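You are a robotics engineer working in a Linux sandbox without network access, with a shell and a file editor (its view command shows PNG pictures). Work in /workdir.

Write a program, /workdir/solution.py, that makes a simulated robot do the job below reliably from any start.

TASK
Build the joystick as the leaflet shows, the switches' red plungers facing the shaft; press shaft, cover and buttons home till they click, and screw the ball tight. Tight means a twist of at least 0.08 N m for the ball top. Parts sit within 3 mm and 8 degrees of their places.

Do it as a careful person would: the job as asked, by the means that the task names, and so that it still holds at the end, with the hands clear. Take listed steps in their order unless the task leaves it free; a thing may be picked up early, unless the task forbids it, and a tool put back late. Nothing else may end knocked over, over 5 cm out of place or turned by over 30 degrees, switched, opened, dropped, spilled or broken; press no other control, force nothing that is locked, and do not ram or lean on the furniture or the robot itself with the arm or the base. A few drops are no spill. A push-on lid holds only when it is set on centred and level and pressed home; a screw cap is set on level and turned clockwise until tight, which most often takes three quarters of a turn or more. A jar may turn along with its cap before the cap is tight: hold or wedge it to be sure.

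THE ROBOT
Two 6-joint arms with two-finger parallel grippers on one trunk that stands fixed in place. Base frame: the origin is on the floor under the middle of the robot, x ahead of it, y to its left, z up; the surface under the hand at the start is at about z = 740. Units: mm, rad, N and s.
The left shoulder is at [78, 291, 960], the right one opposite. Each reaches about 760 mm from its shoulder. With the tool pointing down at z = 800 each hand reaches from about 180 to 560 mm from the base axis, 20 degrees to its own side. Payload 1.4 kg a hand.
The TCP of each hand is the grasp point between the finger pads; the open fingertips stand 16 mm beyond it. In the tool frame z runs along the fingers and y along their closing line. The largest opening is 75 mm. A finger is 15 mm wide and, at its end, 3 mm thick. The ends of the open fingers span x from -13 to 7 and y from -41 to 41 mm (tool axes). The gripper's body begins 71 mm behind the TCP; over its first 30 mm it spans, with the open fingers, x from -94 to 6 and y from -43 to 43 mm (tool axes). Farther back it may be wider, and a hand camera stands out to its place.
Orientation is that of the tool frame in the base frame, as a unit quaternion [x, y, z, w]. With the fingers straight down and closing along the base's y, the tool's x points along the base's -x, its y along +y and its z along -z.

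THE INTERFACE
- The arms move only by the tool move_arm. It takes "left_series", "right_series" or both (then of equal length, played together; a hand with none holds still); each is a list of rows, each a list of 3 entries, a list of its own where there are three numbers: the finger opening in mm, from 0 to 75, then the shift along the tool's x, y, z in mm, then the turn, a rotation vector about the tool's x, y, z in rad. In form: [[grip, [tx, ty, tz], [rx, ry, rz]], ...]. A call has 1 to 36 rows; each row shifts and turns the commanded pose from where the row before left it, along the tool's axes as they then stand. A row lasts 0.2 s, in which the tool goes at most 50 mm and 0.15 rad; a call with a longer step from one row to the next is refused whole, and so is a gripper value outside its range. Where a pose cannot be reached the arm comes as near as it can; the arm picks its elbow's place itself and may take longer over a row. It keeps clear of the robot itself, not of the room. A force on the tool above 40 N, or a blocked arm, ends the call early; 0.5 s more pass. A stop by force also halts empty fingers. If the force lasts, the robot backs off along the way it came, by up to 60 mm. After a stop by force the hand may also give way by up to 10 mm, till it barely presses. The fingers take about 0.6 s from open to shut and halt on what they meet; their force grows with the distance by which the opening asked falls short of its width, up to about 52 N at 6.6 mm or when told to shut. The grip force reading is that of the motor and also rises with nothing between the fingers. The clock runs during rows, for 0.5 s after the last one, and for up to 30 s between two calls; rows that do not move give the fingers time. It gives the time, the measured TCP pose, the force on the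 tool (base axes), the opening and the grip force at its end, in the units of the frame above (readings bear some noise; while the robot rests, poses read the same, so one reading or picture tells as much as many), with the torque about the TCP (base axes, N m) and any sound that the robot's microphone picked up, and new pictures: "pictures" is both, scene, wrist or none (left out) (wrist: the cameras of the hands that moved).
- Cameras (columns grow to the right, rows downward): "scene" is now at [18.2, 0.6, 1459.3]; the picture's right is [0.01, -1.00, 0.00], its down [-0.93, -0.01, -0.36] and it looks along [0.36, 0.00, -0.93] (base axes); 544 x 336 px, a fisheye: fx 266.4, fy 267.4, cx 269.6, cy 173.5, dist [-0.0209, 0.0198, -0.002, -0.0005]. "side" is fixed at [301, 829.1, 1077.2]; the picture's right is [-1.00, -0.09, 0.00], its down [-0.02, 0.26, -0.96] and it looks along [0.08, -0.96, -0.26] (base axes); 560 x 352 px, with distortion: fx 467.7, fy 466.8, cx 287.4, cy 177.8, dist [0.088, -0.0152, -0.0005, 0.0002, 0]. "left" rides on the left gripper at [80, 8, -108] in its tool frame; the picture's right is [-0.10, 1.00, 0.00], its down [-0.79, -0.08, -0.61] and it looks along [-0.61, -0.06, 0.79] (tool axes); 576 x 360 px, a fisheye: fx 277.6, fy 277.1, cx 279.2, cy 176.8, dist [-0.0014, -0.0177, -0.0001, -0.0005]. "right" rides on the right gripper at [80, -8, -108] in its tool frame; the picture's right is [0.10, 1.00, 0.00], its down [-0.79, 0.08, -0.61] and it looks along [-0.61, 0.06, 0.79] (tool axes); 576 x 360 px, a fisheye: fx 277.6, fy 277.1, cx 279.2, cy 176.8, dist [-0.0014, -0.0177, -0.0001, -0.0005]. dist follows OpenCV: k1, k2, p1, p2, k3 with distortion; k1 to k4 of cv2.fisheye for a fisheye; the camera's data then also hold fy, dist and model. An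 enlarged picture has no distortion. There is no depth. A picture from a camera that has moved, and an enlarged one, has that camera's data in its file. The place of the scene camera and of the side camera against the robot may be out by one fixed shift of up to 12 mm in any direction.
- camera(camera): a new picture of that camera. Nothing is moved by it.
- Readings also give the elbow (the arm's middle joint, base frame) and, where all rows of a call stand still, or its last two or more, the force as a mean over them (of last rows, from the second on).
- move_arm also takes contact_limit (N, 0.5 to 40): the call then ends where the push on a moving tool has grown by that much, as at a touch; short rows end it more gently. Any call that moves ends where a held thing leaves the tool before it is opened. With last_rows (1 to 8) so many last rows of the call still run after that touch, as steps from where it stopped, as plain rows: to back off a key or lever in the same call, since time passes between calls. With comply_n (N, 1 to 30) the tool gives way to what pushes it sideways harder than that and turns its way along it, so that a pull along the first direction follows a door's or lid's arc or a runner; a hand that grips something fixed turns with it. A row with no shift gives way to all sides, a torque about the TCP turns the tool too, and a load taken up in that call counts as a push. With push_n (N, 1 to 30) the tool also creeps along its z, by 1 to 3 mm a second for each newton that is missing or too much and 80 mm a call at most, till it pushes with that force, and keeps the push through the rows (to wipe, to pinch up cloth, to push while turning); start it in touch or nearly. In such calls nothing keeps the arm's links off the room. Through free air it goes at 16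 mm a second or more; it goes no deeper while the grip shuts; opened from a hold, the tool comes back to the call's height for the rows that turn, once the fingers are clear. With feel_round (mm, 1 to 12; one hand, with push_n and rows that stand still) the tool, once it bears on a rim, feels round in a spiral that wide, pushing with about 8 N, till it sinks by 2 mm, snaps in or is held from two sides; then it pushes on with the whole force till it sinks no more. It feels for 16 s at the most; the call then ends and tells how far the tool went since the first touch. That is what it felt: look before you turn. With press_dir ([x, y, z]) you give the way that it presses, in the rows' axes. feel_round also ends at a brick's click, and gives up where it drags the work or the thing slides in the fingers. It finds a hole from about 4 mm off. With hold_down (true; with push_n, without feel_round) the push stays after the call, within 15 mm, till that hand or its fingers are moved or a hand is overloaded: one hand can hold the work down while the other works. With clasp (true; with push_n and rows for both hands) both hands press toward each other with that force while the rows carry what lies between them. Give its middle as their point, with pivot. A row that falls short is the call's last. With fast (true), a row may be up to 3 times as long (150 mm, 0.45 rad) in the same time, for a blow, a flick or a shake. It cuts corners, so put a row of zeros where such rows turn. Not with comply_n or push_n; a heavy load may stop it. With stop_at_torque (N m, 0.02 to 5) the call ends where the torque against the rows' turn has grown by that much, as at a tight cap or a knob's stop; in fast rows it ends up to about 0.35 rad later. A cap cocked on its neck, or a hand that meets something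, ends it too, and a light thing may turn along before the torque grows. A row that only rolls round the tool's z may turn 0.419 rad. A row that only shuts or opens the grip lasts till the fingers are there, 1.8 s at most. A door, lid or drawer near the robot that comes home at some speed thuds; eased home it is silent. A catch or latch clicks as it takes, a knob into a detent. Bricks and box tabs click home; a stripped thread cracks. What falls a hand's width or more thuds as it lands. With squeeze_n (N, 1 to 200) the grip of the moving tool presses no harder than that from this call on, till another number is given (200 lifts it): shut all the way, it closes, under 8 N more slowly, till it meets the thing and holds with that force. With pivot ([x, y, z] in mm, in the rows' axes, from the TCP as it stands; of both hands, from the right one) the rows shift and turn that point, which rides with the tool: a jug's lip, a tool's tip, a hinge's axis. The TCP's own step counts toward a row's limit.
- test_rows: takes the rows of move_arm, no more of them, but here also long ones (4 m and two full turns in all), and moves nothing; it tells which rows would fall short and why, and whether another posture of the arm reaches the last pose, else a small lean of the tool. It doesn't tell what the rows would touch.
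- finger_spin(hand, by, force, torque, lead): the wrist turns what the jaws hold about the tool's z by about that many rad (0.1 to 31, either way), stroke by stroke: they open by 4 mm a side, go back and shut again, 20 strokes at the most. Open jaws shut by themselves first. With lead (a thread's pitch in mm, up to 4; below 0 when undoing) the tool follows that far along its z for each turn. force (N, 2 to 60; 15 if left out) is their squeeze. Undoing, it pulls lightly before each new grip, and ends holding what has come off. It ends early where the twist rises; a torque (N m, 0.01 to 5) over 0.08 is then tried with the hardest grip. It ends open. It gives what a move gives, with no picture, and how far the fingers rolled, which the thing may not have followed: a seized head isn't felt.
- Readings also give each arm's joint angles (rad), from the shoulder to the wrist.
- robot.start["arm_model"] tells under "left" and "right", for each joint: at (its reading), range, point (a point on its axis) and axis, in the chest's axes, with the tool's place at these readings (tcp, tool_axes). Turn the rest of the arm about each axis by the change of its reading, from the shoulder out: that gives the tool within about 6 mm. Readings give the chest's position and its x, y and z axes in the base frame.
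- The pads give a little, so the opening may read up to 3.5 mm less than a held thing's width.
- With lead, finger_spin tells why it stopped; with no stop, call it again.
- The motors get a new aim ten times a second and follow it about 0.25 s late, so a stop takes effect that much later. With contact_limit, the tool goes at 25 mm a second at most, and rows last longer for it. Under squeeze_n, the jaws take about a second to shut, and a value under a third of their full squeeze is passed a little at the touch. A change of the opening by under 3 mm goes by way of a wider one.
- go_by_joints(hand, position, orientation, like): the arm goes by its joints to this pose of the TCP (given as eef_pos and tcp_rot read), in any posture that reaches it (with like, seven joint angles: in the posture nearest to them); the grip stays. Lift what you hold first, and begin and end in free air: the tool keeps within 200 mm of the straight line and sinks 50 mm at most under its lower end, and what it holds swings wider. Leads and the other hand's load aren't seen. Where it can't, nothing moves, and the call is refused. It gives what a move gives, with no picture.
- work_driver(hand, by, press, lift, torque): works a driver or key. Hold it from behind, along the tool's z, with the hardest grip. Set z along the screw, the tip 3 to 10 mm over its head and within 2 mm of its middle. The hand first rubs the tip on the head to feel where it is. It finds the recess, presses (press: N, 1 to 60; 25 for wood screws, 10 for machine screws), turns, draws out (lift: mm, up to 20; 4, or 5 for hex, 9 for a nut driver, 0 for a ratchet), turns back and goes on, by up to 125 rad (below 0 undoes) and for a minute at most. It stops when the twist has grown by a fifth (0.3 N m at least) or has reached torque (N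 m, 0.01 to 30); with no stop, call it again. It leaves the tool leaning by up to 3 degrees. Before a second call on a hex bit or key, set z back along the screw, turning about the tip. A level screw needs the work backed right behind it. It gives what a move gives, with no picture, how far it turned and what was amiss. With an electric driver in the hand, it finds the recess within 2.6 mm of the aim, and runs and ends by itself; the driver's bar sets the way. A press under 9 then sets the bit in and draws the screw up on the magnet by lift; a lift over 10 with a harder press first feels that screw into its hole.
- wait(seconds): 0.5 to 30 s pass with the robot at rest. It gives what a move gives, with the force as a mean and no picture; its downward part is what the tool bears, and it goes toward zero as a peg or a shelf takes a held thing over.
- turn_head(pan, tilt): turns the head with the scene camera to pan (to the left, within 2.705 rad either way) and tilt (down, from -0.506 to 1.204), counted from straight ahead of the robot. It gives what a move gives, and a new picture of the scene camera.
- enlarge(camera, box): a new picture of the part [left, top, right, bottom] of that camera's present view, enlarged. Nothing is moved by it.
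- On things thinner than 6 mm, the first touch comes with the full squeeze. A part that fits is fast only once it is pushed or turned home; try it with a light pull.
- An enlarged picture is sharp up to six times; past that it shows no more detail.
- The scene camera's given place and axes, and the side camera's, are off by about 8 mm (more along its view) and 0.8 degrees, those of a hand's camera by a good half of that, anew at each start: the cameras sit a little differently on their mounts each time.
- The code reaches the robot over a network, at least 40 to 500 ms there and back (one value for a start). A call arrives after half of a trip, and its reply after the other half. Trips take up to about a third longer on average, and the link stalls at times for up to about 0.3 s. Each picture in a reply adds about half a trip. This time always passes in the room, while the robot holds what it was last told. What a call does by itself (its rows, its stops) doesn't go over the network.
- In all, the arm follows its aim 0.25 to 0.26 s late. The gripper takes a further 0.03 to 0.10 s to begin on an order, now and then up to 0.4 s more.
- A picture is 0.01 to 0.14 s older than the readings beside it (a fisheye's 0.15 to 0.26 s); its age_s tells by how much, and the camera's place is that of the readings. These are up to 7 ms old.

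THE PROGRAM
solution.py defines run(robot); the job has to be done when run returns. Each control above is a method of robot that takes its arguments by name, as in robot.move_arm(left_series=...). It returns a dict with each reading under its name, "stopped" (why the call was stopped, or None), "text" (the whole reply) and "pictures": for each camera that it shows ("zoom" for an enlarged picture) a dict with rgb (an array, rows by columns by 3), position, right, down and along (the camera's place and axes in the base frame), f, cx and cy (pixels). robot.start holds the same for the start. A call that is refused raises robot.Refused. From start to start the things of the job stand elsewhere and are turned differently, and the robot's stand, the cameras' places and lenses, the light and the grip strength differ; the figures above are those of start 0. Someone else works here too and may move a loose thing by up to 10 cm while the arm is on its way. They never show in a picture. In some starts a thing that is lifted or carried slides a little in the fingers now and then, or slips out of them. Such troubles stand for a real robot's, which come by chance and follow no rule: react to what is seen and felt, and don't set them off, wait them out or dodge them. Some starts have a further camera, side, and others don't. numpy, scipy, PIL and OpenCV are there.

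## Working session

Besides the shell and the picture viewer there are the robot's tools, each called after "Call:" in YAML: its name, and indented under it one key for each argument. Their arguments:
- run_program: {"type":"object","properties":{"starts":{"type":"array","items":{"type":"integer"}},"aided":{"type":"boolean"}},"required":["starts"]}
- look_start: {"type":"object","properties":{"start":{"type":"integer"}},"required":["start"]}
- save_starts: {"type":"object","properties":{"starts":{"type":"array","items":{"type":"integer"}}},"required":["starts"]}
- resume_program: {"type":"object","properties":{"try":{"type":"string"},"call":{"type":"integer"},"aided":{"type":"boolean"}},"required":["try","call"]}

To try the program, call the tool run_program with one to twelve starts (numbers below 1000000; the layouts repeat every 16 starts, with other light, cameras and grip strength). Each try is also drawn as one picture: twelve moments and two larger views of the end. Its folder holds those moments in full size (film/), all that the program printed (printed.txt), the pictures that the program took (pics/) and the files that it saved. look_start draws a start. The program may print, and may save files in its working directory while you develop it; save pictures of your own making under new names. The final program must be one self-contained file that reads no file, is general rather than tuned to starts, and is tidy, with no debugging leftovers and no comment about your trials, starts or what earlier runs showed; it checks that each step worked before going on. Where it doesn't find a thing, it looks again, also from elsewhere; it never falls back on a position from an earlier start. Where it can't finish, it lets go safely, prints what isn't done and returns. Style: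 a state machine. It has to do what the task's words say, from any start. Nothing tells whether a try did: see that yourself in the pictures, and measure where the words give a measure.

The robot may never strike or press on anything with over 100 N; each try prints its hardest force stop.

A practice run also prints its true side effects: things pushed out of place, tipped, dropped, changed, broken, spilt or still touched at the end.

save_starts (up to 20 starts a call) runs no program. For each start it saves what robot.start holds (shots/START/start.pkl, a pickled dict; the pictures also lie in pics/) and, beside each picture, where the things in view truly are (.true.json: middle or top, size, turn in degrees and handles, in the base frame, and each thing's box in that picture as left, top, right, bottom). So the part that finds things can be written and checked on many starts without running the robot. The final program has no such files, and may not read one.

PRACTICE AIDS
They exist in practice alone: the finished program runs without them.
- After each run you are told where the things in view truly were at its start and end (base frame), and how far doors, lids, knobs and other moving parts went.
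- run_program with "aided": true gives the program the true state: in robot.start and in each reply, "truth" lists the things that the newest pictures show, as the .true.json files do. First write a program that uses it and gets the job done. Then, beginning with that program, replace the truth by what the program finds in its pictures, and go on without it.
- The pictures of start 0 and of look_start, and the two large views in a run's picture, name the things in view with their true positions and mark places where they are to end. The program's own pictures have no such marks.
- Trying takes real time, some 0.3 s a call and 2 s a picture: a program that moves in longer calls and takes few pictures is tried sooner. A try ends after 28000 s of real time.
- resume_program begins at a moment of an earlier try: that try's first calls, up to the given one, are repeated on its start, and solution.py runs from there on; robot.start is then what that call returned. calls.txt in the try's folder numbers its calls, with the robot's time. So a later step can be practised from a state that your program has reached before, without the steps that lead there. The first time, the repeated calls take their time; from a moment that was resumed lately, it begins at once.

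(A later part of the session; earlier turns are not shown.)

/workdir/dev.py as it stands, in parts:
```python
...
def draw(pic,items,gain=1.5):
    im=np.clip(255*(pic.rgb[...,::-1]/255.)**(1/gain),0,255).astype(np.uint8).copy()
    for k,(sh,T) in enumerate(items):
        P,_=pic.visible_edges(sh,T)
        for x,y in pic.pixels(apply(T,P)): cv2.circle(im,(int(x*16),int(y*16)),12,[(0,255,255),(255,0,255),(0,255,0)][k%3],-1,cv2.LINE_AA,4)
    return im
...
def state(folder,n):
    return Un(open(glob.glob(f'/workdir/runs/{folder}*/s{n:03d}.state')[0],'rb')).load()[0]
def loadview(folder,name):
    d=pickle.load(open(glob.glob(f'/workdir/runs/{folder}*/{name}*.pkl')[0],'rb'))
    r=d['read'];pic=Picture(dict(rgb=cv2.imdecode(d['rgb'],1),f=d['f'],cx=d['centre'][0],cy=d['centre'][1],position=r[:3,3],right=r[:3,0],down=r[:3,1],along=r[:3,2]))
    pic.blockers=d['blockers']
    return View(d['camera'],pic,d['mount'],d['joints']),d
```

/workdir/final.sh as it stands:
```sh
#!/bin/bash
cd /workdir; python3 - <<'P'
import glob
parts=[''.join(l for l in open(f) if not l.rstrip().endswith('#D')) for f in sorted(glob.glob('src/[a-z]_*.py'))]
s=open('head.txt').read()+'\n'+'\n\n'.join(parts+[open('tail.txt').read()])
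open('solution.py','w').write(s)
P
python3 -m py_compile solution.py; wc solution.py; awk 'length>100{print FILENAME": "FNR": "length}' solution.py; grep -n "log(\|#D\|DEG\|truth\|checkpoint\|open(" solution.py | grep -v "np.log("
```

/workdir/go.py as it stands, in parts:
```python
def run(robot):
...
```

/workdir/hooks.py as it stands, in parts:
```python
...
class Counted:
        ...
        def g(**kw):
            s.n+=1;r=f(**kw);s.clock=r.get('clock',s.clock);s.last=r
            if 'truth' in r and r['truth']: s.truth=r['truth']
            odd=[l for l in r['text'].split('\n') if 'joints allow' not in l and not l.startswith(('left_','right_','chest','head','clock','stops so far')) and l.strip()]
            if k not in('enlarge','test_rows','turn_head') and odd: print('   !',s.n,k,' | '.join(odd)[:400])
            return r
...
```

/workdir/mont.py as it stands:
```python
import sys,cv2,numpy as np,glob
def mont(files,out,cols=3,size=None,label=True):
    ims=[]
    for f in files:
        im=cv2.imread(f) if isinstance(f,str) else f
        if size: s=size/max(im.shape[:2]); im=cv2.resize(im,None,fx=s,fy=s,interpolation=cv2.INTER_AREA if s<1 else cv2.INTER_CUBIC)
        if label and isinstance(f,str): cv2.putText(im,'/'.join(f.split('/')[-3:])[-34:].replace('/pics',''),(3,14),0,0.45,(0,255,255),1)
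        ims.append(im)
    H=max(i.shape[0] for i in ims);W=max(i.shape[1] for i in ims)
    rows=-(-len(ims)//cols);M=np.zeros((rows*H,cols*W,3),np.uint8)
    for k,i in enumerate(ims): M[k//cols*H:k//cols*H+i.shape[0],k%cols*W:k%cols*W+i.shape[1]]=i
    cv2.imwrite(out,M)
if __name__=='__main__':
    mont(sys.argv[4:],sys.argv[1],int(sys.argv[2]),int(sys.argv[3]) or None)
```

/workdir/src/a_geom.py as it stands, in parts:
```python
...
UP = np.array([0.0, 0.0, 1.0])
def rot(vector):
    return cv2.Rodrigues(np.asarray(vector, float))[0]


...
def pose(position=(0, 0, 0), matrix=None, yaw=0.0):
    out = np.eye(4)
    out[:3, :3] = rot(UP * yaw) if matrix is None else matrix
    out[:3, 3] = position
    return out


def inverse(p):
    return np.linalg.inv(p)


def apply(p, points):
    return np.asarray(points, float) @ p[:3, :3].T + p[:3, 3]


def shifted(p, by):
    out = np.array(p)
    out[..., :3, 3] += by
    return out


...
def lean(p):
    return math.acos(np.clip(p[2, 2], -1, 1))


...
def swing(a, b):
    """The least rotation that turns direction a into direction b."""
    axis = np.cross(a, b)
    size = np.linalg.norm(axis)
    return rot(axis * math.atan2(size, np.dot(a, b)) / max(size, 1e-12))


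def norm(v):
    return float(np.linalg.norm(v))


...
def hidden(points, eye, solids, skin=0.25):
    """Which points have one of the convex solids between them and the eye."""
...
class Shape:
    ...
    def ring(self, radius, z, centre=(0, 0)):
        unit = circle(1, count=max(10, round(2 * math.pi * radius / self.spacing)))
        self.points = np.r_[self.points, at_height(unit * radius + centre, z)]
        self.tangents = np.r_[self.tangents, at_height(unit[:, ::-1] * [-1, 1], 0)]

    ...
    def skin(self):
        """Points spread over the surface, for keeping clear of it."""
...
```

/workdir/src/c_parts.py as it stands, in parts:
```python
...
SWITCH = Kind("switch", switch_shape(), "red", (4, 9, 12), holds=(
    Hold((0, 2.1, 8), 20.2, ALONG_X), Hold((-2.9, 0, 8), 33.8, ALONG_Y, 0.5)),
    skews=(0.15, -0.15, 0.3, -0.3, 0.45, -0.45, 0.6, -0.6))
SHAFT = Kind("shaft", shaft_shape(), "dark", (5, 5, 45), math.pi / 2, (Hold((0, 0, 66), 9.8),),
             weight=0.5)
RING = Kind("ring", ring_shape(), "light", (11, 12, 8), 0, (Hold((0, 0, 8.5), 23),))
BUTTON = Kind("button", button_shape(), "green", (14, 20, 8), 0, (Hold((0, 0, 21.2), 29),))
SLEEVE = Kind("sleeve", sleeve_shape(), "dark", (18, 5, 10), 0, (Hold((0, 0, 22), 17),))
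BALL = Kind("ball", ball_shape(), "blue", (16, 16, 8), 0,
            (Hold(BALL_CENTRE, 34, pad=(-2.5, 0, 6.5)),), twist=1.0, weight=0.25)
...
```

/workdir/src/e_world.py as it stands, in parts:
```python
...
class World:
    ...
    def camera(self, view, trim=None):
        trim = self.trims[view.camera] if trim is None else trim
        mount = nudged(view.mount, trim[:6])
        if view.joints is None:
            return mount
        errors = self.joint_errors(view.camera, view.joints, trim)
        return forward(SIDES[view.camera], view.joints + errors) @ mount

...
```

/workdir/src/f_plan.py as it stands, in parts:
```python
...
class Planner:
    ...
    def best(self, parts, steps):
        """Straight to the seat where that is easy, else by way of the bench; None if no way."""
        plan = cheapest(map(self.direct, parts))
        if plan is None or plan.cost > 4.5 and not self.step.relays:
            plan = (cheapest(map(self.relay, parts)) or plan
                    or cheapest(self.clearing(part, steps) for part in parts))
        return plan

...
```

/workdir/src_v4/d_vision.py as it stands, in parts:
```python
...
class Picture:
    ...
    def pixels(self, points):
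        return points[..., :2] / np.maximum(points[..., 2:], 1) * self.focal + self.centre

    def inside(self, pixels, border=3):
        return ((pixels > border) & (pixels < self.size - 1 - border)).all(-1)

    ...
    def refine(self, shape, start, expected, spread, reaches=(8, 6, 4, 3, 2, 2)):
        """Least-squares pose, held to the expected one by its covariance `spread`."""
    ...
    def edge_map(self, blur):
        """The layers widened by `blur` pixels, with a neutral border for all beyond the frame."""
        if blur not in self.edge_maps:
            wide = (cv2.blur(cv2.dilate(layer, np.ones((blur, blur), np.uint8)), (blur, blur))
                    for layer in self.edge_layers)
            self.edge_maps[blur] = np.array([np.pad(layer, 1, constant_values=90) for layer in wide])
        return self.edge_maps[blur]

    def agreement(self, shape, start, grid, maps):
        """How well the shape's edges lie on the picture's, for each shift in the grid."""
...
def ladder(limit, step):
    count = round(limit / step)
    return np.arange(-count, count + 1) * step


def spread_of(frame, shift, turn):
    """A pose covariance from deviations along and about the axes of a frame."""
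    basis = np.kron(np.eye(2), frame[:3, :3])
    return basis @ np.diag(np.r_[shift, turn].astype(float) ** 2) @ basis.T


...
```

```bash
cd /workdir; sed -n 291,560p src/i_job.py; cat hooks.py go0.py go.py dev.py head.txt tail.txt
```

```text
                  for turn, far in ((0, 55), (0.8, 60), (-0.8, 60), (1.6, 65), (-1.6, 65))]
        arm.travel(next(filter(arm.reaches, asides), over))
        view = arm.view(self.base.pose[:3, 3], 115)
        self.eyes.see_load(arm, view)
        self.goal = self.eyes.see(view, self.base) @ self.seat
        arm.travel(self.above_seat(self.step.clear))
        return self.align

    def align(self):
        for _ in range(3):
            self.arm.ease(self.above_seat(self.catches[0] + 5), 3.5)
            self.look_at_seat()
            log("hover", None, [], self.miss() * DEG, self.arm.droop * 1e3)  #D
            if norm(self.miss()[:2]) < 1.4:
                break
        return self.insert

    def insert(self):
        """Try the part lightly at its next catch; each new attempt aims a little aside."""
        arm, catch = self.arm, self.catches[0]
        asides = [(0, 0), (0, 0), *circle(1.2, count=5)]
        if self.attempts >= len(asides):
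            raise Trouble(f"the {self.step.name} does not go in")
        tool = self.above_seat(catch - 3, asides[self.attempts])
        arm.ease(tool, 1.5, learn=False)
        arm.push(tool, 2.5)
        self.world.doubt(self.base, 0.5, 0.005)
        log("peck", None, [], self.miss() * DEG, arm.force)  #D
        if self.step.kind is BALL:
            return self.start_thread
        if self.miss()[2] > catch - 2.2 or norm(self.miss()[:2]) > 10:
            self.attempts += 1
            return self.align
        self.catches.pop(0)
        return self.align if self.catches else self.lower

    def lower(self):
        arm, step = self.arm, self.step
        tool = self.above_seat(step.drop)
        arm.ease(tool, 2.5, learn=False)
        if step.drop:
            if self.miss()[2] > step.drop + 5:
                arm.push(tool, 2.5)
            log("low", None, [], self.miss() * DEG, arm.force)  #D
            return self.try_again if self.miss()[2] > step.drop + 5 else self.release
        if step.clicks:
            self.press(tool)
        else:
            arm.push(tool, FORCES[0])
        if self.clicked():
            return self.release
        if step.clicks and arm.strength() < FORCES[2] and not step.regripped:
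            step.regripped = True
            self.leave()
            return self.revisit
        self.look_at_seat()
        miss = self.miss()
        log("seen", None, [], miss * DEG, arm.force)  #D
        if norm(miss[:2]) > 2.2 or miss[2] > (1.5 if step.clicks else 5.5) or norm(miss[3:]) > 0.12:
            return self.try_again
        return self.release if not step.clicks or arm.tug() else self.try_again

    def try_again(self):
        self.catches = self.catches or list(self.step.catches[-1:])
        self.attempts += 1
        self.arm.ease(shifted(self.arm.tool, UP * (self.catches[0] + 5 - self.miss()[2])), 3.5)
        return self.align

    def release(self):
        self.leave()
        if self.step.kind is BUTTON:
            return self.press_home
        return self.accept if self.step.clicks else self.check

    def revisit(self):
        """Come back to a part that rests in its seat, with the hold that suits the seat best."""
        part, step = self.resting, self.step
        place = shifted(part.place, UP * step.drop)
        if not (plan := Grips(self.world, part).at(place).plan([place])):
            raise Trouble(f"no hand reaches the {step.name}")
        self.plan, arm = plan, self.use(self.arms[plan.hand])
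        arm.held = inverse(plan.grasp)
        gap = Clutter(self.world, part).opening(place @ plan.grasp, plan.hold.width)[0]
        arm.travel(shifted(place @ plan.grasp, UP * self.headroom()), gap)
        log("revisit", None, [], plan.hand, round(math.asin(-plan.grasp[2, 0]), 2), plan.cost)  #D
        return self.take_again if step.clicks and not step.drop else self.check

    def take_again(self):
        arm, part = self.arm, self.resting
        self.eyes.see(arm.view(part.place[:3, 3], BASE.radius + 15), self.base, 0.4)
        arm.ease(part.place @ self.plan.grasp)
        arm.take_hold(part, part.place, self.plan.hold)
        self.catches = []
        self.look_at_seat()
        return self.lower

    def press_home(self):
        """Press on the top of the part with the shut fingers, harder and harder till it clicks."""
        arm = self.arm
        arm.set_grip(1)
        tips = apply(arm.tool, box((-5.5, 5.3), [0], [TIP]))
        top = apply(self.goal, UP * (self.step.kind.height + np.ptp(tips[:, 2]) / 2))
        touch = shifted(arm.tool, top - tips.mean(0))
        arm.ease(shifted(touch, UP * 7), 3.5)
        self.press(touch)
        arm.ease(shifted(touch, UP * 22), 5, learn=False)
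        arm.set_grip(self.plan.hold.width + 14)
        self.world.doubt(self.base, 1.0, 0.01)
        return self.accept if self.clicked() else self.check

    def check(self):
        arm, step, part = self.arm, self.step, self.resting
        found = self.eyes.see_seated(arm.view(part.place[:3, 3], 50), part, self.seat)
        if found is None or found[2, 3] < self.seat[2, 3] - 4.5:
            if step.doubted:
                part.lose()
            step.doubted = not step.doubted
            raise Trouble(f"the {step.name} is not seen in its place")
        miss = difference(found, self.seat)
        home = (miss[2] < (3 if step.kind is SWITCH else 4.5) and norm(miss[:2]) < 2.8
                and norm(miss[3:]) < 0.13)
        if home and not step.clicks:
            return self.accept
        place, self.goal = self.base.pose @ found, self.base.pose @ self.seat
        arm.ease(shifted(place, UP * max(0, step.drop - miss[2] - 2)) @ inverse(arm.held))
        arm.take_hold(part, place, self.plan.hold)
        if home and arm.tug():
            self.leave()
            return self.accept
        return self.try_again

    def accept(self):
        self.resting.sit(self.base, self.seat)
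        self.step.done, self.world.click = True, False
        truth(self.robot)  #D
        return self.choose

    # -- states: screwing the ball on --

    def start_thread(self):
        """Turn the ball as far as this hold allows, and try it with a light pull."""
        arm, miss = self.arm, self.miss()
        if norm(miss[:2]) > 2.8 or miss[2] > THREAD + 3.5:
            return self.try_again
        tool, centre = arm.tool, apply(arm.tool @ arm.held, BALL_CENTRE)
        angles = np.arange(0, 2.3, 0.1)
        room = turning_room(self.world, arm.hand, tool, centre, angles[1:])
        angle = angles[(room + [False]).index(False)]
        for start, end in pieces(angle, 0.45):
            arm.swing(tool, centre, start, end, 3)
        if not arm.tug():
            arm.swing(shifted(tool, UP * 10), centre, angle + 0.01, 0, 0)
            return self.try_again
        self.turned = angle
        self.leave()
        return self.reach_ball

    def ball_centre(self, base):
        height = max(0, THREAD - self.turned / (2 * math.pi))
        return apply(base @ self.step.seat, BALL_CENTRE) + UP * height

    def reach_ball(self):
        self.world.doubt(self.base, 1.5, 0.02)
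        centre = self.ball_centre(self.base.pose)
        self.stroke = best_stroke(self.world, centre)
        if self.stroke is None:
            raise Trouble("no hand can turn the ball")
        arm = self.use(self.arms[self.stroke.hand])
        arm.travel(shifted(self.stroke.first, centre + UP * 40), STROKE_GAP + 10)
        log("stroke", None, [], self.stroke.hand, math.asin(-self.stroke.first[2, 0]), self.stroke.angle)  #D
        if self.ball_height() is None:
            self.resting.lose()
            raise Trouble("the ball is not on the shaft")
        return self.screw

    def ball_height(self):
        """How far above its seat the ball is seen; None if it is not there."""
        view = self.arm.view(apply(self.base.pose, [*AXIS, 70]), 80)
        found = self.eyes.see_seated(view, self.resting, self.step.seat)
        return None if found is None else found[2, 3] - self.step.seat[2, 3]

    def screw(self):
        """One stroke of the wrist round the shaft, in pieces between which the torque is read."""
        arm, stroke = self.arm, self.stroke
        if self.turned > 2 * math.pi * (THREAD + 5):
            raise Trouble("the ball does not get tight")
        self.world.doubt(self.base, 0.7, 0.007)
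        view = arm.view(apply(self.base.pose, [*AXIS, 50]), 75)
        centre = self.ball_centre(self.eyes.see(view, self.base))
        tool = shifted(stroke.first, centre)
        arm.grip = STROKE_GAP
        arm.ease(tool, 4)
        arm.set_grip(0)
        if abs(arm.gap - BALL.holds[0].width + 1.5) > 3.5:
            raise Trouble("the ball is not between the fingers")
        near_end = self.turned + stroke.angle > 2 * math.pi * (THREAD - 0.8)
        for start, end in pieces(stroke.angle, 0.2 if near_end else 0.4):
            arm.swing(tool, centre, start, end, 2)
            self.turned += end - start
            if self.resists():
                arm.swing(tool, centre, end, end + 0.06, 2)
                if self.resists():
                    return self.check_ball
        log("turned", None, [], self.turned, np.array(self.torques[-len(pieces(stroke.angle, 0.2 if near_end else 0.4)):]) * 100, arm.gap)  #D
        arm.let_go(STROKE_GAP)
        arm.swing(tool, centre, stroke.angle, 0, 0)
        return self.screw

    def resists(self):
        self.torques.append(self.arm.torque[2])
        return self.torques[-1] > TIGHT + np.clip(np.median(self.torques), 0.03, 0.12)

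    def check_ball(self):
        """A ball that resists is tight only if it is all the way down."""
        arm = self.arm
        log("tight", None, [], self.turned, np.array(self.torques[-8:]) * 100)  #D
        arm.let_go(STROKE_GAP + 6)
        arm.ease(shifted(arm.tool, UP * 30), 5, learn=False)
        self.world.doubt(self.base, 5, 0.1)
        height = self.ball_height()
        if height is None or height > 2 and self.turned < 2 * math.pi * (THREAD - 0.7):
            raise Trouble("the ball is not all the way down")
        self.step.done = True
        truth(self.robot)  #D
        return self.finish

    # -- states: troubles and the end --

    def recover(self):
        """Get the hand out of the work and look afresh."""
        self.get_clear()
        if self.resting and self.clicked():
            self.accept()
        for thing in self.world.standing():
            self.world.doubt(thing, 1.5, 0.02)
        return self.survey if self.arm else self.prepare

    def give_up(self):
        """Set down what a hand still holds."""
        self.get_clear()
        for arm in self.arms.values():
            if arm.load:
                grips = self.present_grip(self.use(arm))
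                spots, costs = free_spots(self.world, arm.load, arm.tool[:3, 3])
                if plan := grips.plan(spots, extras=costs):
                    self.plan = plan
                    self.set_down()
        return self.finish

    def finish(self):
        self.get_clear()
        for arm in self.arms.values():
            arm.park()
        return None


def pieces(angle, size):
    """An angle cut into equal pieces of at most this size."""
    cuts = np.linspace(0, angle, math.ceil(angle / size) + 1)
    return list(zip(cuts, cuts[1:]))
import pickle,time,os,glob,sys
np.set_printoptions(precision=1,suppress=True,linewidth=170)
DEG=np.array([1,1,1,57.3,57.3,57.3])
class Counted:
    Refused=Exception
    def __init__(s,r): s.r=r;s.n=0;s.start=r.start;s.Refused=r.Refused;s.truth={};s.clock=0
    def __getattr__(s,k):
        f=getattr(s.r,k)
        def g(**kw):
            s.n+=1;r=f(**kw);s.clock=r.get('clock',s.clock);s.last=r
            if 'truth' in r and r['truth']: s.truth=r['truth']
            odd=[l for l in r['text'].split('\n') if 'joints allow' not in l and not l.startswith(('left_','right_','chest','head','clock','stops so far')) and l.strip()]
            if k not in('enlarge','test_rows','turn_head') and odd: print('   !',s.n,k,' | '.join(odd)[:400])
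            return r
        return g
R=None;T0=time.time();LOGN=[0]
def log(tag,view,items,*a):
    LOGN[0]+=1;name=''
    if view is not None:
        pic=view.picture;name=f'v{R.n:03d}_{tag}'
        im=np.clip(255*(pic.rgb[...,::-1]/255.)**(1/1.4),0,255).astype(np.uint8).copy()
        for k,(sh,fit) in enumerate(items):
            P,_=pic.visible_edges(sh,fit.pose)
            for x,y in pic.pixels(apply(fit.pose,P)): cv2.circle(im,(int(x*16),int(y*16)),12,[(0,255,255),(255,0,255),(0,255,0)][k%3],-1,cv2.LINE_AA,4)
        cv2.imwrite(name+'.jpg',im)
        if tag!='survey': pickle.dump(dict(rgb=cv2.imencode('.png',pic.rgb)[1],f=pic.focal,centre=pic.centre,read=pic.read,blockers=pic.blockers,mount=view.mount,joints=view.joints,camera=view.camera,poses=[f.pose for _,f in items],a=a),open(name+'.pkl','wb'))
    print(f'{R.n:3d} {tag}',*[round(x,2) if isinstance(x,float) else x for x in a],flush=True)
KINDS={k.name:k for k in KIT}
class Pk(pickle.Pickler):
    def persistent_id(s,o):
        if isinstance(o,Kind): return ('kind',o.name)
        if isinstance(o,Counted): return ('robot',)
        if isinstance(o,type) and o.__module__==Job.__module__: return ('cls',o.__name__)
class Un(pickle.Unpickler):
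    def persistent_load(s,p): return KINDS[p[1]] if p[0]=='kind' else R if p[0]=='robot' else globals()[p[1]]
def checkpoint(job,state):
    print(f'== {state.__name__} call {R.n} clock {R.clock:.0f} real {time.time()-T0:.0f}',flush=True)
    if state.__name__=='recover': truth(R,True)
    with open(f's{R.n:03d}.state','wb') as f: Pk(f).dump((job,state.__name__))
def resume(folder,n):
    job,name=Un(open(glob.glob(f'/workdir/runs/{folder}*/s{n:03d}.state')[0],'rb')).load();R.n=n
    return job,getattr(job,name)
def truth(R,every=False):
    if 'truth' not in R.start: return
    b=[t for t in R.truth if t['name']=='joystick base']
    c=b[0]['centre'] if b else None
    print('   T',*[(t['name'][-6:],*map(int,t['centre']),int(t['yaw']),t['tilt']) for t in R.truth if 'mailer' not in t['name'] and (every or c is None or norm(np.subtract(t['centre'],c)[:2])<60)])
def summary():
    sys.stdout.flush();print('.'*1500)
def run(robot):
    global R
    R=Counted(robot);job=Job(R)
    job.run(job.prepare)
    print(' '*3000)
def run(robot):
    global R
    R=Counted(robot);job=Job(R);w=job.world
    st=job.prepare
    while st!=job.choose: st=st()
    rg=np.random.default_rng(int(robot.start['left_eef_pos'][0]*10))
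    def tr(): return [(t['name'][-6:],*map(int,t['centre']),int(t['yaw']),t['tilt']) for t in R.truth if 'mailer' not in t['name']]
    print(R.truth[1])
    for k,step in enumerate(job.steps):
        for s in job.steps: s.done=job.steps.index(s)<k
        if step.kind is COVER: continue
        try:
            pl=Planner(w,step);parts=[p for p in job.loose_parts() if not getattr(p,'dropped',0)]
            plan=cheapest(map(pl.direct,parts)) or cheapest(map(pl.relay,parts))
            if plan is None: continue
            job.plan=plan;job.fetch();arm=job.arm;part=arm.load;part.dropped=1
            over=step.kind in (SWITCH,SHAFT) and not plan.relay and rg.random()<0.6
            if over:
                job.seat=min(turned(step.kind,step.seat),key=lambda seat:abs(wrap(heading(job.base.pose@seat)-heading(plan.target))));job.goal=job.base.pose@job.seat
                arm.travel(job.above_seat(step.clear,rg.normal(0,2.5,2)))
            else:
                goal=arm.joints(shifted(plan.target,UP*(20 if plan.relay else step.clear-step.drop))@inverse(arm.held))
                path=route(w,arm.hand,arm.q,goal,arm.gap,placed([part.shape.envelope],arm.held),0)
                hi=[i for i in range(len(path)-1)];i=max(hi,key=lambda i:norm(path[i+1]-path[i]))
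                arm.play(path[:i+1]+[path[i]+(path[i+1]-path[i])*rg.uniform(0.1,0.55)])
            at=arm.tool@arm.held;arm.let_go(plan.hold.width+12);R.wait(seconds=1)
            view=arm.view([*at[:2,3],755],90);log('drop',view,[],step.name,over,at[:3,3])
            arm.withdraw();R.camera(camera='scene')
            near=sorted([t for t in R.truth if t['name'].split()[-1][:4] in part.kind.name or part.kind.name in t['name']],key=lambda t:norm(np.subtract(t['centre'][:2],at[:2,3])))
            print('  ->',[(t['name'],t['centre'],t['yaw'],t['tilt']) for t in near[:1]])
            if near: w.put(part,pose([*near[0]['centre'][:2],near[0]['foot_top_z'][0]]),3,0.1)
        except Trouble as e:
            print('Trouble',e);job.get_clear()
    for a in job.arms.values(): a.park()
    scene=R.turn_head(pan=0.0,tilt=1.05)['pictures']['scene'];back=inverse(camera_pose(scene))
    tiles=[R.enlarge(camera='scene',box=zoom_box(scene,apply(back,[x,y,TABLE]),0.22))['pictures']['zoom'] for x,y in product((290,570),(-270,10,290))]
    cv2.imwrite('top.jpg',top_view(tiles).rgb[...,::-1]);pickle.dump(dict(tiles=tiles,truth=R.truth),open('S.pkl','wb'))
    checkpoint(job,job.survey)
    print(' '*3000)
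import glob,pickle,time,json,os,sys
for _f in sorted(glob.glob('/workdir/src/[a-z]_*.py')): exec(compile(open(_f).read(),_f,'exec'))
np.set_printoptions(precision=2,suppress=True,linewidth=170)
from mont import mont
DEG=np.array([1,1,1,57.3,57.3,57.3])
def draw(pic,items,gain=1.5):
    im=np.clip(255*(pic.rgb[...,::-1]/255.)**(1/gain),0,255).astype(np.uint8).copy()
    for k,(sh,T) in enumerate(items):
        P,_=pic.visible_edges(sh,T)
        for x,y in pic.pixels(apply(T,P)): cv2.circle(im,(int(x*16),int(y*16)),12,[(0,255,255),(255,0,255),(0,255,0)][k%3],-1,cv2.LINE_AA,4)
    return im
def truth_pose(t):
    y=np.radians(t['yaw']);c=np.array(t['centre'],float);c[2]=t['foot_top_z'][0]
    if t['name']=='micro switch': return pose(c,yaw=y+np.pi)@pose([2.9,-2.1,0])
    return pose(c,yaw=y)
def log(*a): pass
KINDS={k.name:k for k in KIT}
class Un(pickle.Unpickler):
    def persistent_load(s,p): return KINDS[p[1]] if p[0]=='kind' else None if p[0]=='robot' else globals()[p[1]]
    def find_class(s,m,n):
        return globals()[n] if n in globals() and not m.startswith(('numpy','scipy','builtins')) else super().find_class(m,n)
def state(folder,n):
    return Un(open(glob.glob(f'/workdir/runs/{folder}*/s{n:03d}.state')[0],'rb')).load()[0]
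def loadview(folder,name):
    d=pickle.load(open(glob.glob(f'/workdir/runs/{folder}*/{name}*.pkl')[0],'rb'))
    r=d['read'];pic=Picture(dict(rgb=cv2.imdecode(d['rgb'],1),f=d['f'],cx=d['centre'][0],cy=d['centre'][1],position=r[:3,3],right=r[:3,0],down=r[:3,1],along=r[:3,2]))
    pic.blockers=d['blockers']
    return View(d['camera'],pic,d['mount'],d['joints']),d
"""Builds the arcade joystick from its kit.

The head's camera finds the parts; each hand's camera then measures the part in its fingers and
the part's seat in one picture, by fitting the edges of their shapes. A state machine (Job) takes
the parts in the leaflet's order, checks each one in its seat, and screws the ball tight.
"""
def run(robot):
    job = Job(robot)
    job.run(job.prepare)
```

```bash
cd /workdir; ./final.sh; cp -r src src_v5; for d in runs/041_*; do echo $d; grep -A1 " drop " $d/printed.txt | grep -v '^--' | paste - - | cut -c1-170; done; ls runs/041_start116 | head -40
```

```text
  2316  11973 102199 solution.py
solution.py: 684: 101
solution.py: 1698: 102
solution.py: 1706: 102
runs/041_start113
 64 drop switch 1 False [470.8 119.7 783.8]	   ! 66 camera taken
 89 drop switch 2 True [349.9 125.4 792.2]	   ! 91 camera taken
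119 drop switch 3 True [325.7 107.8 797.3]	   ! 123 camera taken
151 drop shaft True [348.9 101.6 785.3]	   ! 155 camera taken
178 drop ring False [388.5 -46.  841.5]	   ! 180 camera taken
202 drop button 1 False [279.2 217.7 822.8]	   ! 206 camera taken
224 drop button 2 False [328.5 110.3 870. ]	   ! 225 camera taken
245 drop sleeve False [403.3 -31.5 827.4]	   ! 247 camera taken
runs/041_start114
 50 drop switch 1 True [ 474.9 -221.2  796. ]	   ! 52 camera taken
 74 drop switch 2 True [ 447.4 -197.1  793.8]	   ! 76 camera taken
100 drop switch 3 True [ 427.5 -230.7  793.3]	   ! 102 camera taken
125 drop switch 4 False [328.8 -99.8 822.8]	   ! 127 camera taken
143 drop shaft True [ 450.9 -225.2  793.2]	   ! 145 camera taken
167 drop ring False [ 373.6 -151.3  812.9]	   ! 169 camera taken
185 drop button 1 False [448.6 -31.1 803.3]	   ! 187 camera taken
203 drop button 2 False [542.  -30.1 784.7]	   ! 205 camera taken
runs/041_start116
 62 drop switch 1 True [498.2 -44.7 794.4]	   ! 64 camera taken
 80 drop switch 2 True [471.2 -15.5 793.3]	   ! 82 camera taken
105 drop switch 3 True [448.4 -41.  793.8]	   ! 107 camera taken
127 drop switch 4 False [408.9  -1.4 789.8]	   ! 129 camera taken
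148 drop shaft True [468.6 -44.  793.7]	   ! 149 camera taken
169 drop ring False [388.1 -14.6 870.4]	   ! 170 camera taken
189 drop button 1 False [431.3 -31.5 885.3]	   ! 190 camera taken
226 drop button 2 False [387.3 146.8 838. ]	   ! 230 camera taken
245 drop sleeve False [ 452.  -181.3  874.9]	   ! 246 camera taken
271 drop ball False [306.3  76.2 862.9]	   ! 272 camera taken
runs/041_start118
 50 drop switch 1 False [360.6 -75.3 790.9]	   ! 52 camera taken
 69 drop switch 2 False [ 342.  -224.3  781.3]	   ! 71 camera taken
 88 drop switch 3 False [456.3 -65.1 794.6]	   ! 90 camera taken
112 drop switch 4 True [440.4  10.2 792.4]	   ! 114 camera taken
130 drop shaft True [442.7 -20.9 782.1]	   ! 132 camera taken
148 drop ring False [ 380.4 -103.6  813.3]	   ! 150 camera taken
171 drop button 1 False [344.8  71.  823.1]	   ! 173 camera taken
187 drop button 2 False [370.9  76.  800.1]	   ! 189 camera taken
208 drop sleeve False [ 462.5 -145.   808.4]	   ! 210 camera taken
S.pkl
calls.txt
film
film.png
pics
printed.txt
s282.state
solution.py
top.jpg
v003_calibrate.jpg
v003_calibrate.pkl
v005_calibrate.jpg
v005_calibrate.pkl
v008_calibrate.jpg
v008_calibrate.pkl
v010_calibrate.jpg
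v010_calibrate.pkl
v017_survey.jpg
v021_see.jpg
v021_see.pkl
v028_see.jpg
v028_see.pkl
v043_see.jpg
v043_see.pkl
v046_see.jpg
v046_see.pkl
v062_drop.jpg
v062_drop.pkl
v068_see.jpg
v068_see.pkl
v070_see.jpg
v070_see.pkl
v080_drop.jpg
v080_drop.pkl
v090_see.jpg
v090_see.pkl
v093_see.jpg
v093_see.pkl
v105_drop.jpg
v105_drop.pkl
```

```bash
cd /workdir; cat > dr0.py <<'E'
import re,glob,ast
def drops():
    out=[]
    for d in sorted(glob.glob('/workdir/runs/041_*')):
        last=None
        for l in open(d+'/printed.txt'):
            m=re.match(r'\s*(\d+) drop (.*) (True|False) \[(.*)\]',l)
            if m: last=(d.split('/')[-1],int(m[1]),m[2].split()[0],[float(x) for x in m[4].split()])
            if l.startswith('  ->') and last:
                t=ast.literal_eval(l[4:].strip());out.append((*last,t[0] if t else None));last=None
    return out
if __name__=='__main__':
    for k,d in enumerate(drops()): print(k,d[0][-3:],d[1],d[2],[round(x) for x in d[3]],d[4][1:] if d[4] else None, round(((d[4][1][0]-d[3][0])**2+(d[4][1][1]-d[3][1])**2)**.5) if d[4] else None)
E
python3 dr0.py; python3 -c "
from dr0 import *;from mont import mont
import subprocess
fs=[f'runs/{d[0]}/v{d[1]:03d}_drop.jpg' for d in drops()]
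subprocess.run(['python3','mont.py','pics/m.png','7','230']+fs)"
```

```text
0 113 64 switch [471, 120, 784] ([475.0, 125.0, 752.0], 157.0, 90) 7
1 113 89 switch [350, 125, 792] ([350.0, 128.0, 769.0], 5.0, 0) 3
2 113 119 switch [326, 108, 797] ([328.0, 112.0, 772.0], 103.0, 48) 5
3 113 151 shaft [349, 102, 785] ([381.0, 62.0, 759.0], -144.0, 110) 51
4 113 178 ring [388, -46, 842] ([475.0, -31.0, 746.0], 142.0, 180) 88
5 113 202 button [279, 218, 823] ([277.0, 222.0, 754.0], -49.0, 0) 5
6 113 224 button [328, 110, 870] ([377.0, 32.0, 756.0], -89.0, 65) 92
7 113 245 sleeve [403, -32, 827] ([408.0, -25.0, 756.0], -45.0, 0) 8
8 114 50 switch [475, -221, 796] ([485.0, -220.0, 778.0], -90.0, 0) 10
9 114 74 switch [447, -197, 794] ([485.0, -220.0, 778.0], -90.0, 0) 44
10 114 100 switch [428, -231, 793] ([450.0, -220.0, 772.0], 98.0, 37) 25
11 114 125 switch [329, -100, 823] ([341.0, -93.0, 745.0], -164.0, 0) 14
12 114 143 shaft [451, -225, 793] ([412.0, -238.0, 757.0], 49.0, 108) 41
13 114 167 ring [374, -151, 813] ([385.0, -146.0, 746.0], 123.0, 0) 13
14 114 185 button [449, -31, 803] ([437.0, 68.0, 754.0], -137.0, 81) 100
15 114 203 button [542, -30, 785] ([506.0, -22.0, 753.0], 51.0, 178) 37
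16 116 62 switch [498, -45, 794] ([489.0, -61.0, 772.0], -83.0, 38) 19
17 116 80 switch [471, -16, 793] ([474.0, -27.0, 769.0], -2.0, 0) 12
18 116 105 switch [448, -41, 794] ([447.0, -46.0, 769.0], 88.0, 0) 5
19 116 127 switch [409, -1, 790] ([406.0, -9.0, 745.0], -59.0, 0) 8
20 116 148 shaft [469, -44, 794] ([484.0, -59.0, 802.0], -93.0, 23) 21
21 116 169 ring [388, -15, 870] ([372.0, -28.0, 752.0], -53.0, 90) 21
22 116 189 button [431, -32, 885] ([232.0, -26.0, 754.0], -50.0, 178) 199
23 116 226 button [387, 147, 838] ([344.0, 93.0, 754.0], -38.0, 81) 69
24 116 245 sleeve [452, -181, 875] ([448.0, -187.0, 756.0], 131.0, 0) 7
25 116 271 ball [306, 76, 863] ([303.0, 73.0, 757.0], 52.0, 0) 5
26 118 50 switch [361, -75, 791] ([336.0, -136.0, 745.0], -113.0, 0) 65
27 118 69 switch [342, -224, 781] ([347.0, -226.0, 745.0], 173.0, 0) 5
28 118 88 switch [456, -65, 795] ([499.0, -110.0, 745.0], -106.0, 180) 62
29 118 112 switch [440, 10, 792] ([457.0, 49.0, 745.0], 58.0, 180) 42
30 118 130 shaft [443, -21, 782] ([432.0, 40.0, 758.0], -126.0, 111) 62
31 118 148 ring [380, -104, 813] ([390.0, -110.0, 746.0], -65.0, 0) 12
32 118 171 button [345, 71, 823] ([371.0, 68.0, 754.0], 75.0, 81) 26
33 118 187 button [371, 76, 800] ([360.0, 43.0, 754.0], 119.0, 81) 35
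34 118 208 sleeve [462, -145, 808] ([472.0, -149.0, 756.0], -176.0, 0) 10
```

View /workdir/pics/m.png

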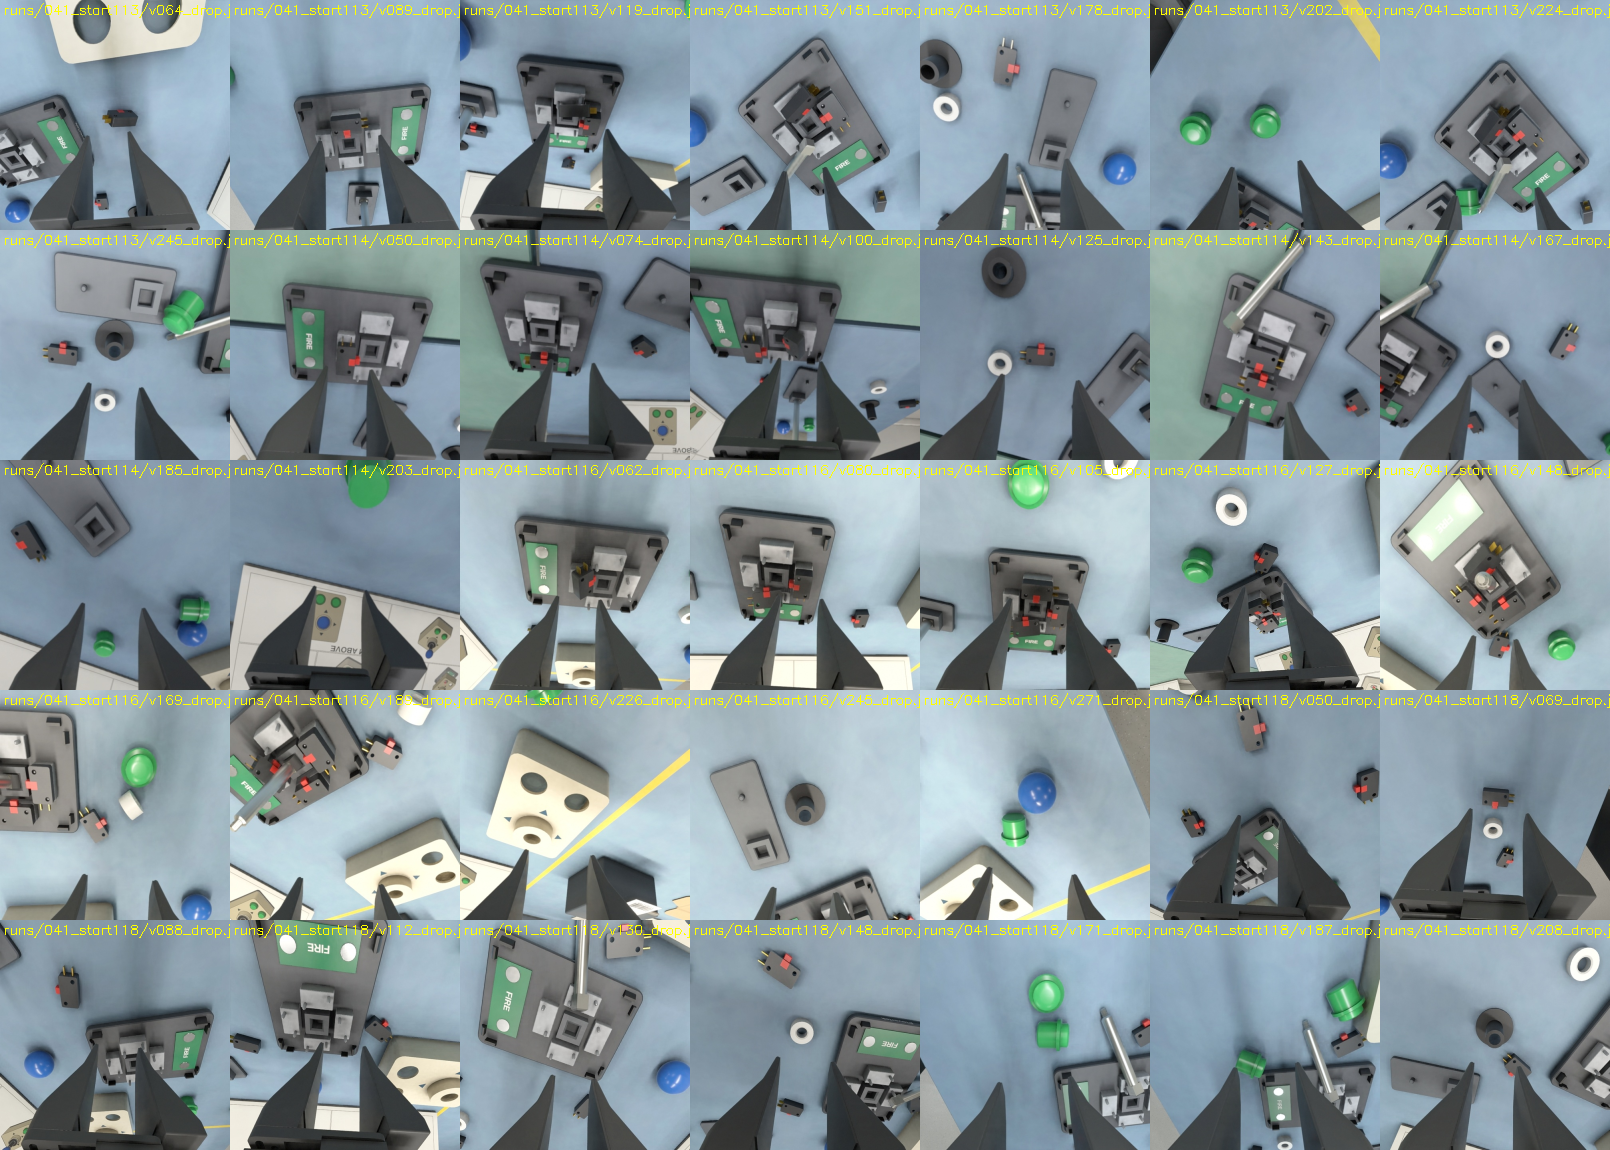

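```bash
cd /workdir; cat ed.py; cat > hu1.py <<'E'
from dev import *
from dr0 import drops
K={'switch':SWITCH,'shaft':SHAFT,'ring':RING,'button':BUTTON,'sleeve':SLEEVE,'ball':BALL}
for hole in [(10,4),(-10,-4)]: SWITCH.shape.ring(1.79,0,hole)
def attitudes(kind,size=4.5):
    reach=np.ptp(kind.shape.skin,axis=0).max()/2
    count=round(4*math.pi*(reach/size)**2)
    z=np.linspace(1,-1,count);a=np.arange(count)*2.39996
    axes=np.c_[np.sqrt(1-z*z)*np.cos(a),np.sqrt(1-z*z)*np.sin(a),z]
    return [swing(UP,axis)@rot(UP*t) for axis in axes for t in np.arange(0,kind.period+1e-3,size/kind.radius)]
def hunt(self,kind,middle,shift,stride=1.6,top=25,size=4.0):
    shape=kind.shape;centre=(shape.skin.max(0)+shape.skin.min(0))/2
    maps=self.edge_map(2*round(stride*self.focal/middle[2]/2)+1)
    grid=np.array([[x,y,0] for x in ladder(shift,stride) for y in ladder(shift,stride)])
    found=[]
    for at in attitudes(kind,size):
        start=pose(middle,at)@pose(-centre)
        merit=self.agreement(shape,start,grid,maps)
        found.append((merit.max(),shifted(start,grid[merit.argmax()])))
    found.sort(key=lambda f:-f[0])
    ray=pose(matrix=swing(UP,middle/norm(middle)))
    fits=[]
    for _,start in found[:top]:
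        spread=spread_of(ray,[4,4,12],[0.2]*3)
        f=self.refine(shape,start,start,spread,(10,8,6,4,3,2,2));fits.append(f)
    k=max(range(len(fits)),key=lambda k:fits[k].merit);best=fits[k]
    return self.refine(shape,best.pose,best.pose,spread),k,fits,centre
if __name__=='__main__':
  rg=np.random.default_rng(0);ims=[]
  for k,d in enumerate(drops()):
    if len(sys.argv)>1 and str(k) not in sys.argv[1:]: continue
    view,_=loadview(d[0],f'v{d[1]:03d}_drop');kind=K[d[2]];pic=view.picture
    st=sorted(glob.glob(f'runs/{d[0]}/s*.state'))
    w=state(d[0],int(st[-1][-9:-6])).world if st else World()
    cam=w.camera(view);m=apply(inverse(cam),d[4][1])
    if not pic.inside(pic.pixels(m),20) or hidden(m[None],np.zeros(3),pic.blockers)[0] or kind is BALL: continue
    t=time.time();f,n,fits,c=hunt(pic,kind,m*(1+rg.normal(0,0.04)),20 if kind is SHAFT else 12)
    at=cam@f.pose
    other=max([g.score for g in fits if abs(lean(cam@g.pose)-lean(at))>0.5],default=0)
    print(k,d[2],'true',d[4][3],'got',round(lean(at)*57.3),'score',round(f.score,2),f.count,'other',round(other,2),'rank',n,apply(at,c)-d[4][1],'px/mm',round(pic.focal/m[2],1),f'{time.time()-t:.1f}s',flush=True)
    im=draw(pic,[(kind.shape,f.pose)]);x,y=pic.pixels(m).astype(int);h=int((55 if kind is SHAFT else 30)*pic.focal/m[2])
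    im=cv2.resize(cv2.getRectSubPix(im,(2*h,2*h),(float(x),float(y))),(230,230));cv2.putText(im,str(k),(3,14),0,.5,(0,0,255));ims.append(im)
  while len(ims)%7: ims.append(ims[0]*0)
  cv2.imwrite('pics/m.png',np.vstack([np.hstack(ims[i:i+7]) for i in range(0,len(ims),7)]))
E
export OMP_NUM_THREADS=1 OPENBLAS_NUM_THREADS=1; time python3 hu1.py
```

```text
def sub(f,a,b):
    f=f if '.' in f else [x for x in __import__('glob').glob('/workdir/src/*.py') if x.split('/')[-1][0]==f][0]
    s=open(f).read();assert s.count(a)==1,(f,s.count(a),a);open(f,'w').write(s.replace(a,b))
0 switch true 90 got 90 score 0.82 261 other 0.62 rank 7 [ 0.08 -5.09 -2.94] px/mm 2.5 25.7s
1 switch true 0 got 1 score 0.91 301 other 0.75 rank 12 [ 1.36 -4.45 -2.1 ] px/mm 2.7 25.8s
2 switch true 48 got 132 score 0.93 225 other 0.87 rank 4 [-11.23   5.56  -5.48] px/mm 2.6 26.1s
3 shaft true 110 got 46 score 0.83 133 other 0.77 rank 12 [-5.09  8.01  9.88] px/mm 2.4 17.2s
4 ring true 180 got 176 score 0.9 135 other 0.77 rank 6 [-0.3   6.81  2.53] px/mm 2.7 0.6s
5 button true 0 got 8 score 0.9 155 other 0.58 rank 0 [ 3.46 -4.93 -3.06] px/mm 2.7 1.0s
6 button true 65 got 67 score 0.81 194 other 0.57 rank 0 [ 3.54 -4.1  -7.06] px/mm 2.3 1.0s
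7 sleeve true 0 got 2 score 0.9 357 other 0.9 rank 8 [-1.98 10.95 -1.49] px/mm 2.7 1.3s
8 switch true 0 got 2 score 0.81 339 other 0.76 rank 3 [ 1.4   5.47 -2.21] px/mm 2.9 26.2s
9 switch true 0 got 5 score 0.85 280 other 0.81 rank 19 [7.82 4.87 2.33] px/mm 2.5 26.4s
10 switch true 37 got 81 score 0.67 226 other 0.6 rank 24 [-14.28  -0.22   3.74] px/mm 2.7 25.7s
11 switch true 0 got 3 score 0.93 324 other 0.8 rank 3 [ 3.85 10.44 -0.48] px/mm 2.5 25.3s
12 shaft true 108 got 7 score 0.8 177 other 0.65 rank 23 [-3.45 13.76 10.37] px/mm 3.4 17.5s
13 ring true 0 got 174 score 0.89 133 other 0.73 rank 6 [ 3.66 10.89 -2.89] px/mm 2.6 0.6s
14 button true 81 got 147 score 0.57 217 other 0.56 rank 9 [2.93 3.55 7.23] px/mm 2.3 1.0s
15 button true 178 got 25 score 0.53 131 other 0.49 rank 8 [-8.59 -2.31 -6.79] px/mm 3.4 1.0s
16 switch true 38 got 38 score 0.78 279 other 0.66 rank 0 [ 2.73  5.78 -2.39] px/mm 2.9 25.4s
17 switch true 0 got 3 score 0.87 282 other 0.77 rank 9 [ 2.63  5.31 -1.35] px/mm 2.7 25.3s
18 switch true 0 got 63 score 0.89 230 other 0.87 rank 1 [-6.83  2.57 -9.12] px/mm 2.7 26.6s
19 switch true 0 got 1 score 0.89 274 other 0.68 rank 4 [5.39 1.74 3.48] px/mm 2.4 26.6s
20 shaft true 23 got 18 score 0.86 162 other 0.78 rank 6 [7.95 5.45 2.48] px/mm 3.5 16.5s
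21 ring true 90 got 89 score 0.81 137 other 0.49 rank 4 [ 2.78  4.37 -0.43] px/mm 2.8 0.6s
24 sleeve true 0 got 0 score 0.91 372 other 0.9 rank 0 [ 3.64  3.39 -1.7 ] px/mm 2.8 1.3s
26 switch true 0 got 7 score 0.93 323 other 0.7 rank 13 [3.02 7.83 1.54] px/mm 3.1 25.1s
27 switch true 0 got 2 score 0.95 264 other 0.82 rank 8 [3.76 4.59 3.67] px/mm 2.3 25.7s
28 switch true 180 got 178 score 0.87 269 other 0.62 rank 3 [5.21 8.95 5.93] px/mm 2.8 26.1s
29 switch true 180 got 178 score 0.87 255 other 0.73 rank 0 [-5.04 12.63  7.28] px/mm 2.2 26.0s
30 shaft true 111 got 4 score 0.76 178 other 0.63 rank 24 [  3.72 -17.32   7.31] px/mm 3.1 16.7s
31 ring true 0 got 155 score 0.85 127 other 0.78 rank 0 [ 3.92 12.37 -4.84] px/mm 2.4 0.6s
32 button true 81 got 149 score 0.6 216 other 0.54 rank 1 [ -6.83  10.41 -13.2 ] px/mm 2.7 0.9s
33 button true 81 got 30 score 0.59 128 other 0.52 rank 6 [-8.17 -6.37  8.15] px/mm 2.4 0.9s
34 sleeve true 0 got 2 score 0.95 352 other 0.94 rank 0 [-2.19  4.94  2.5 ] px/mm 2.6 1.3s
real	7m49.781s
user	7m49.138s
sys	0m0.504s
```

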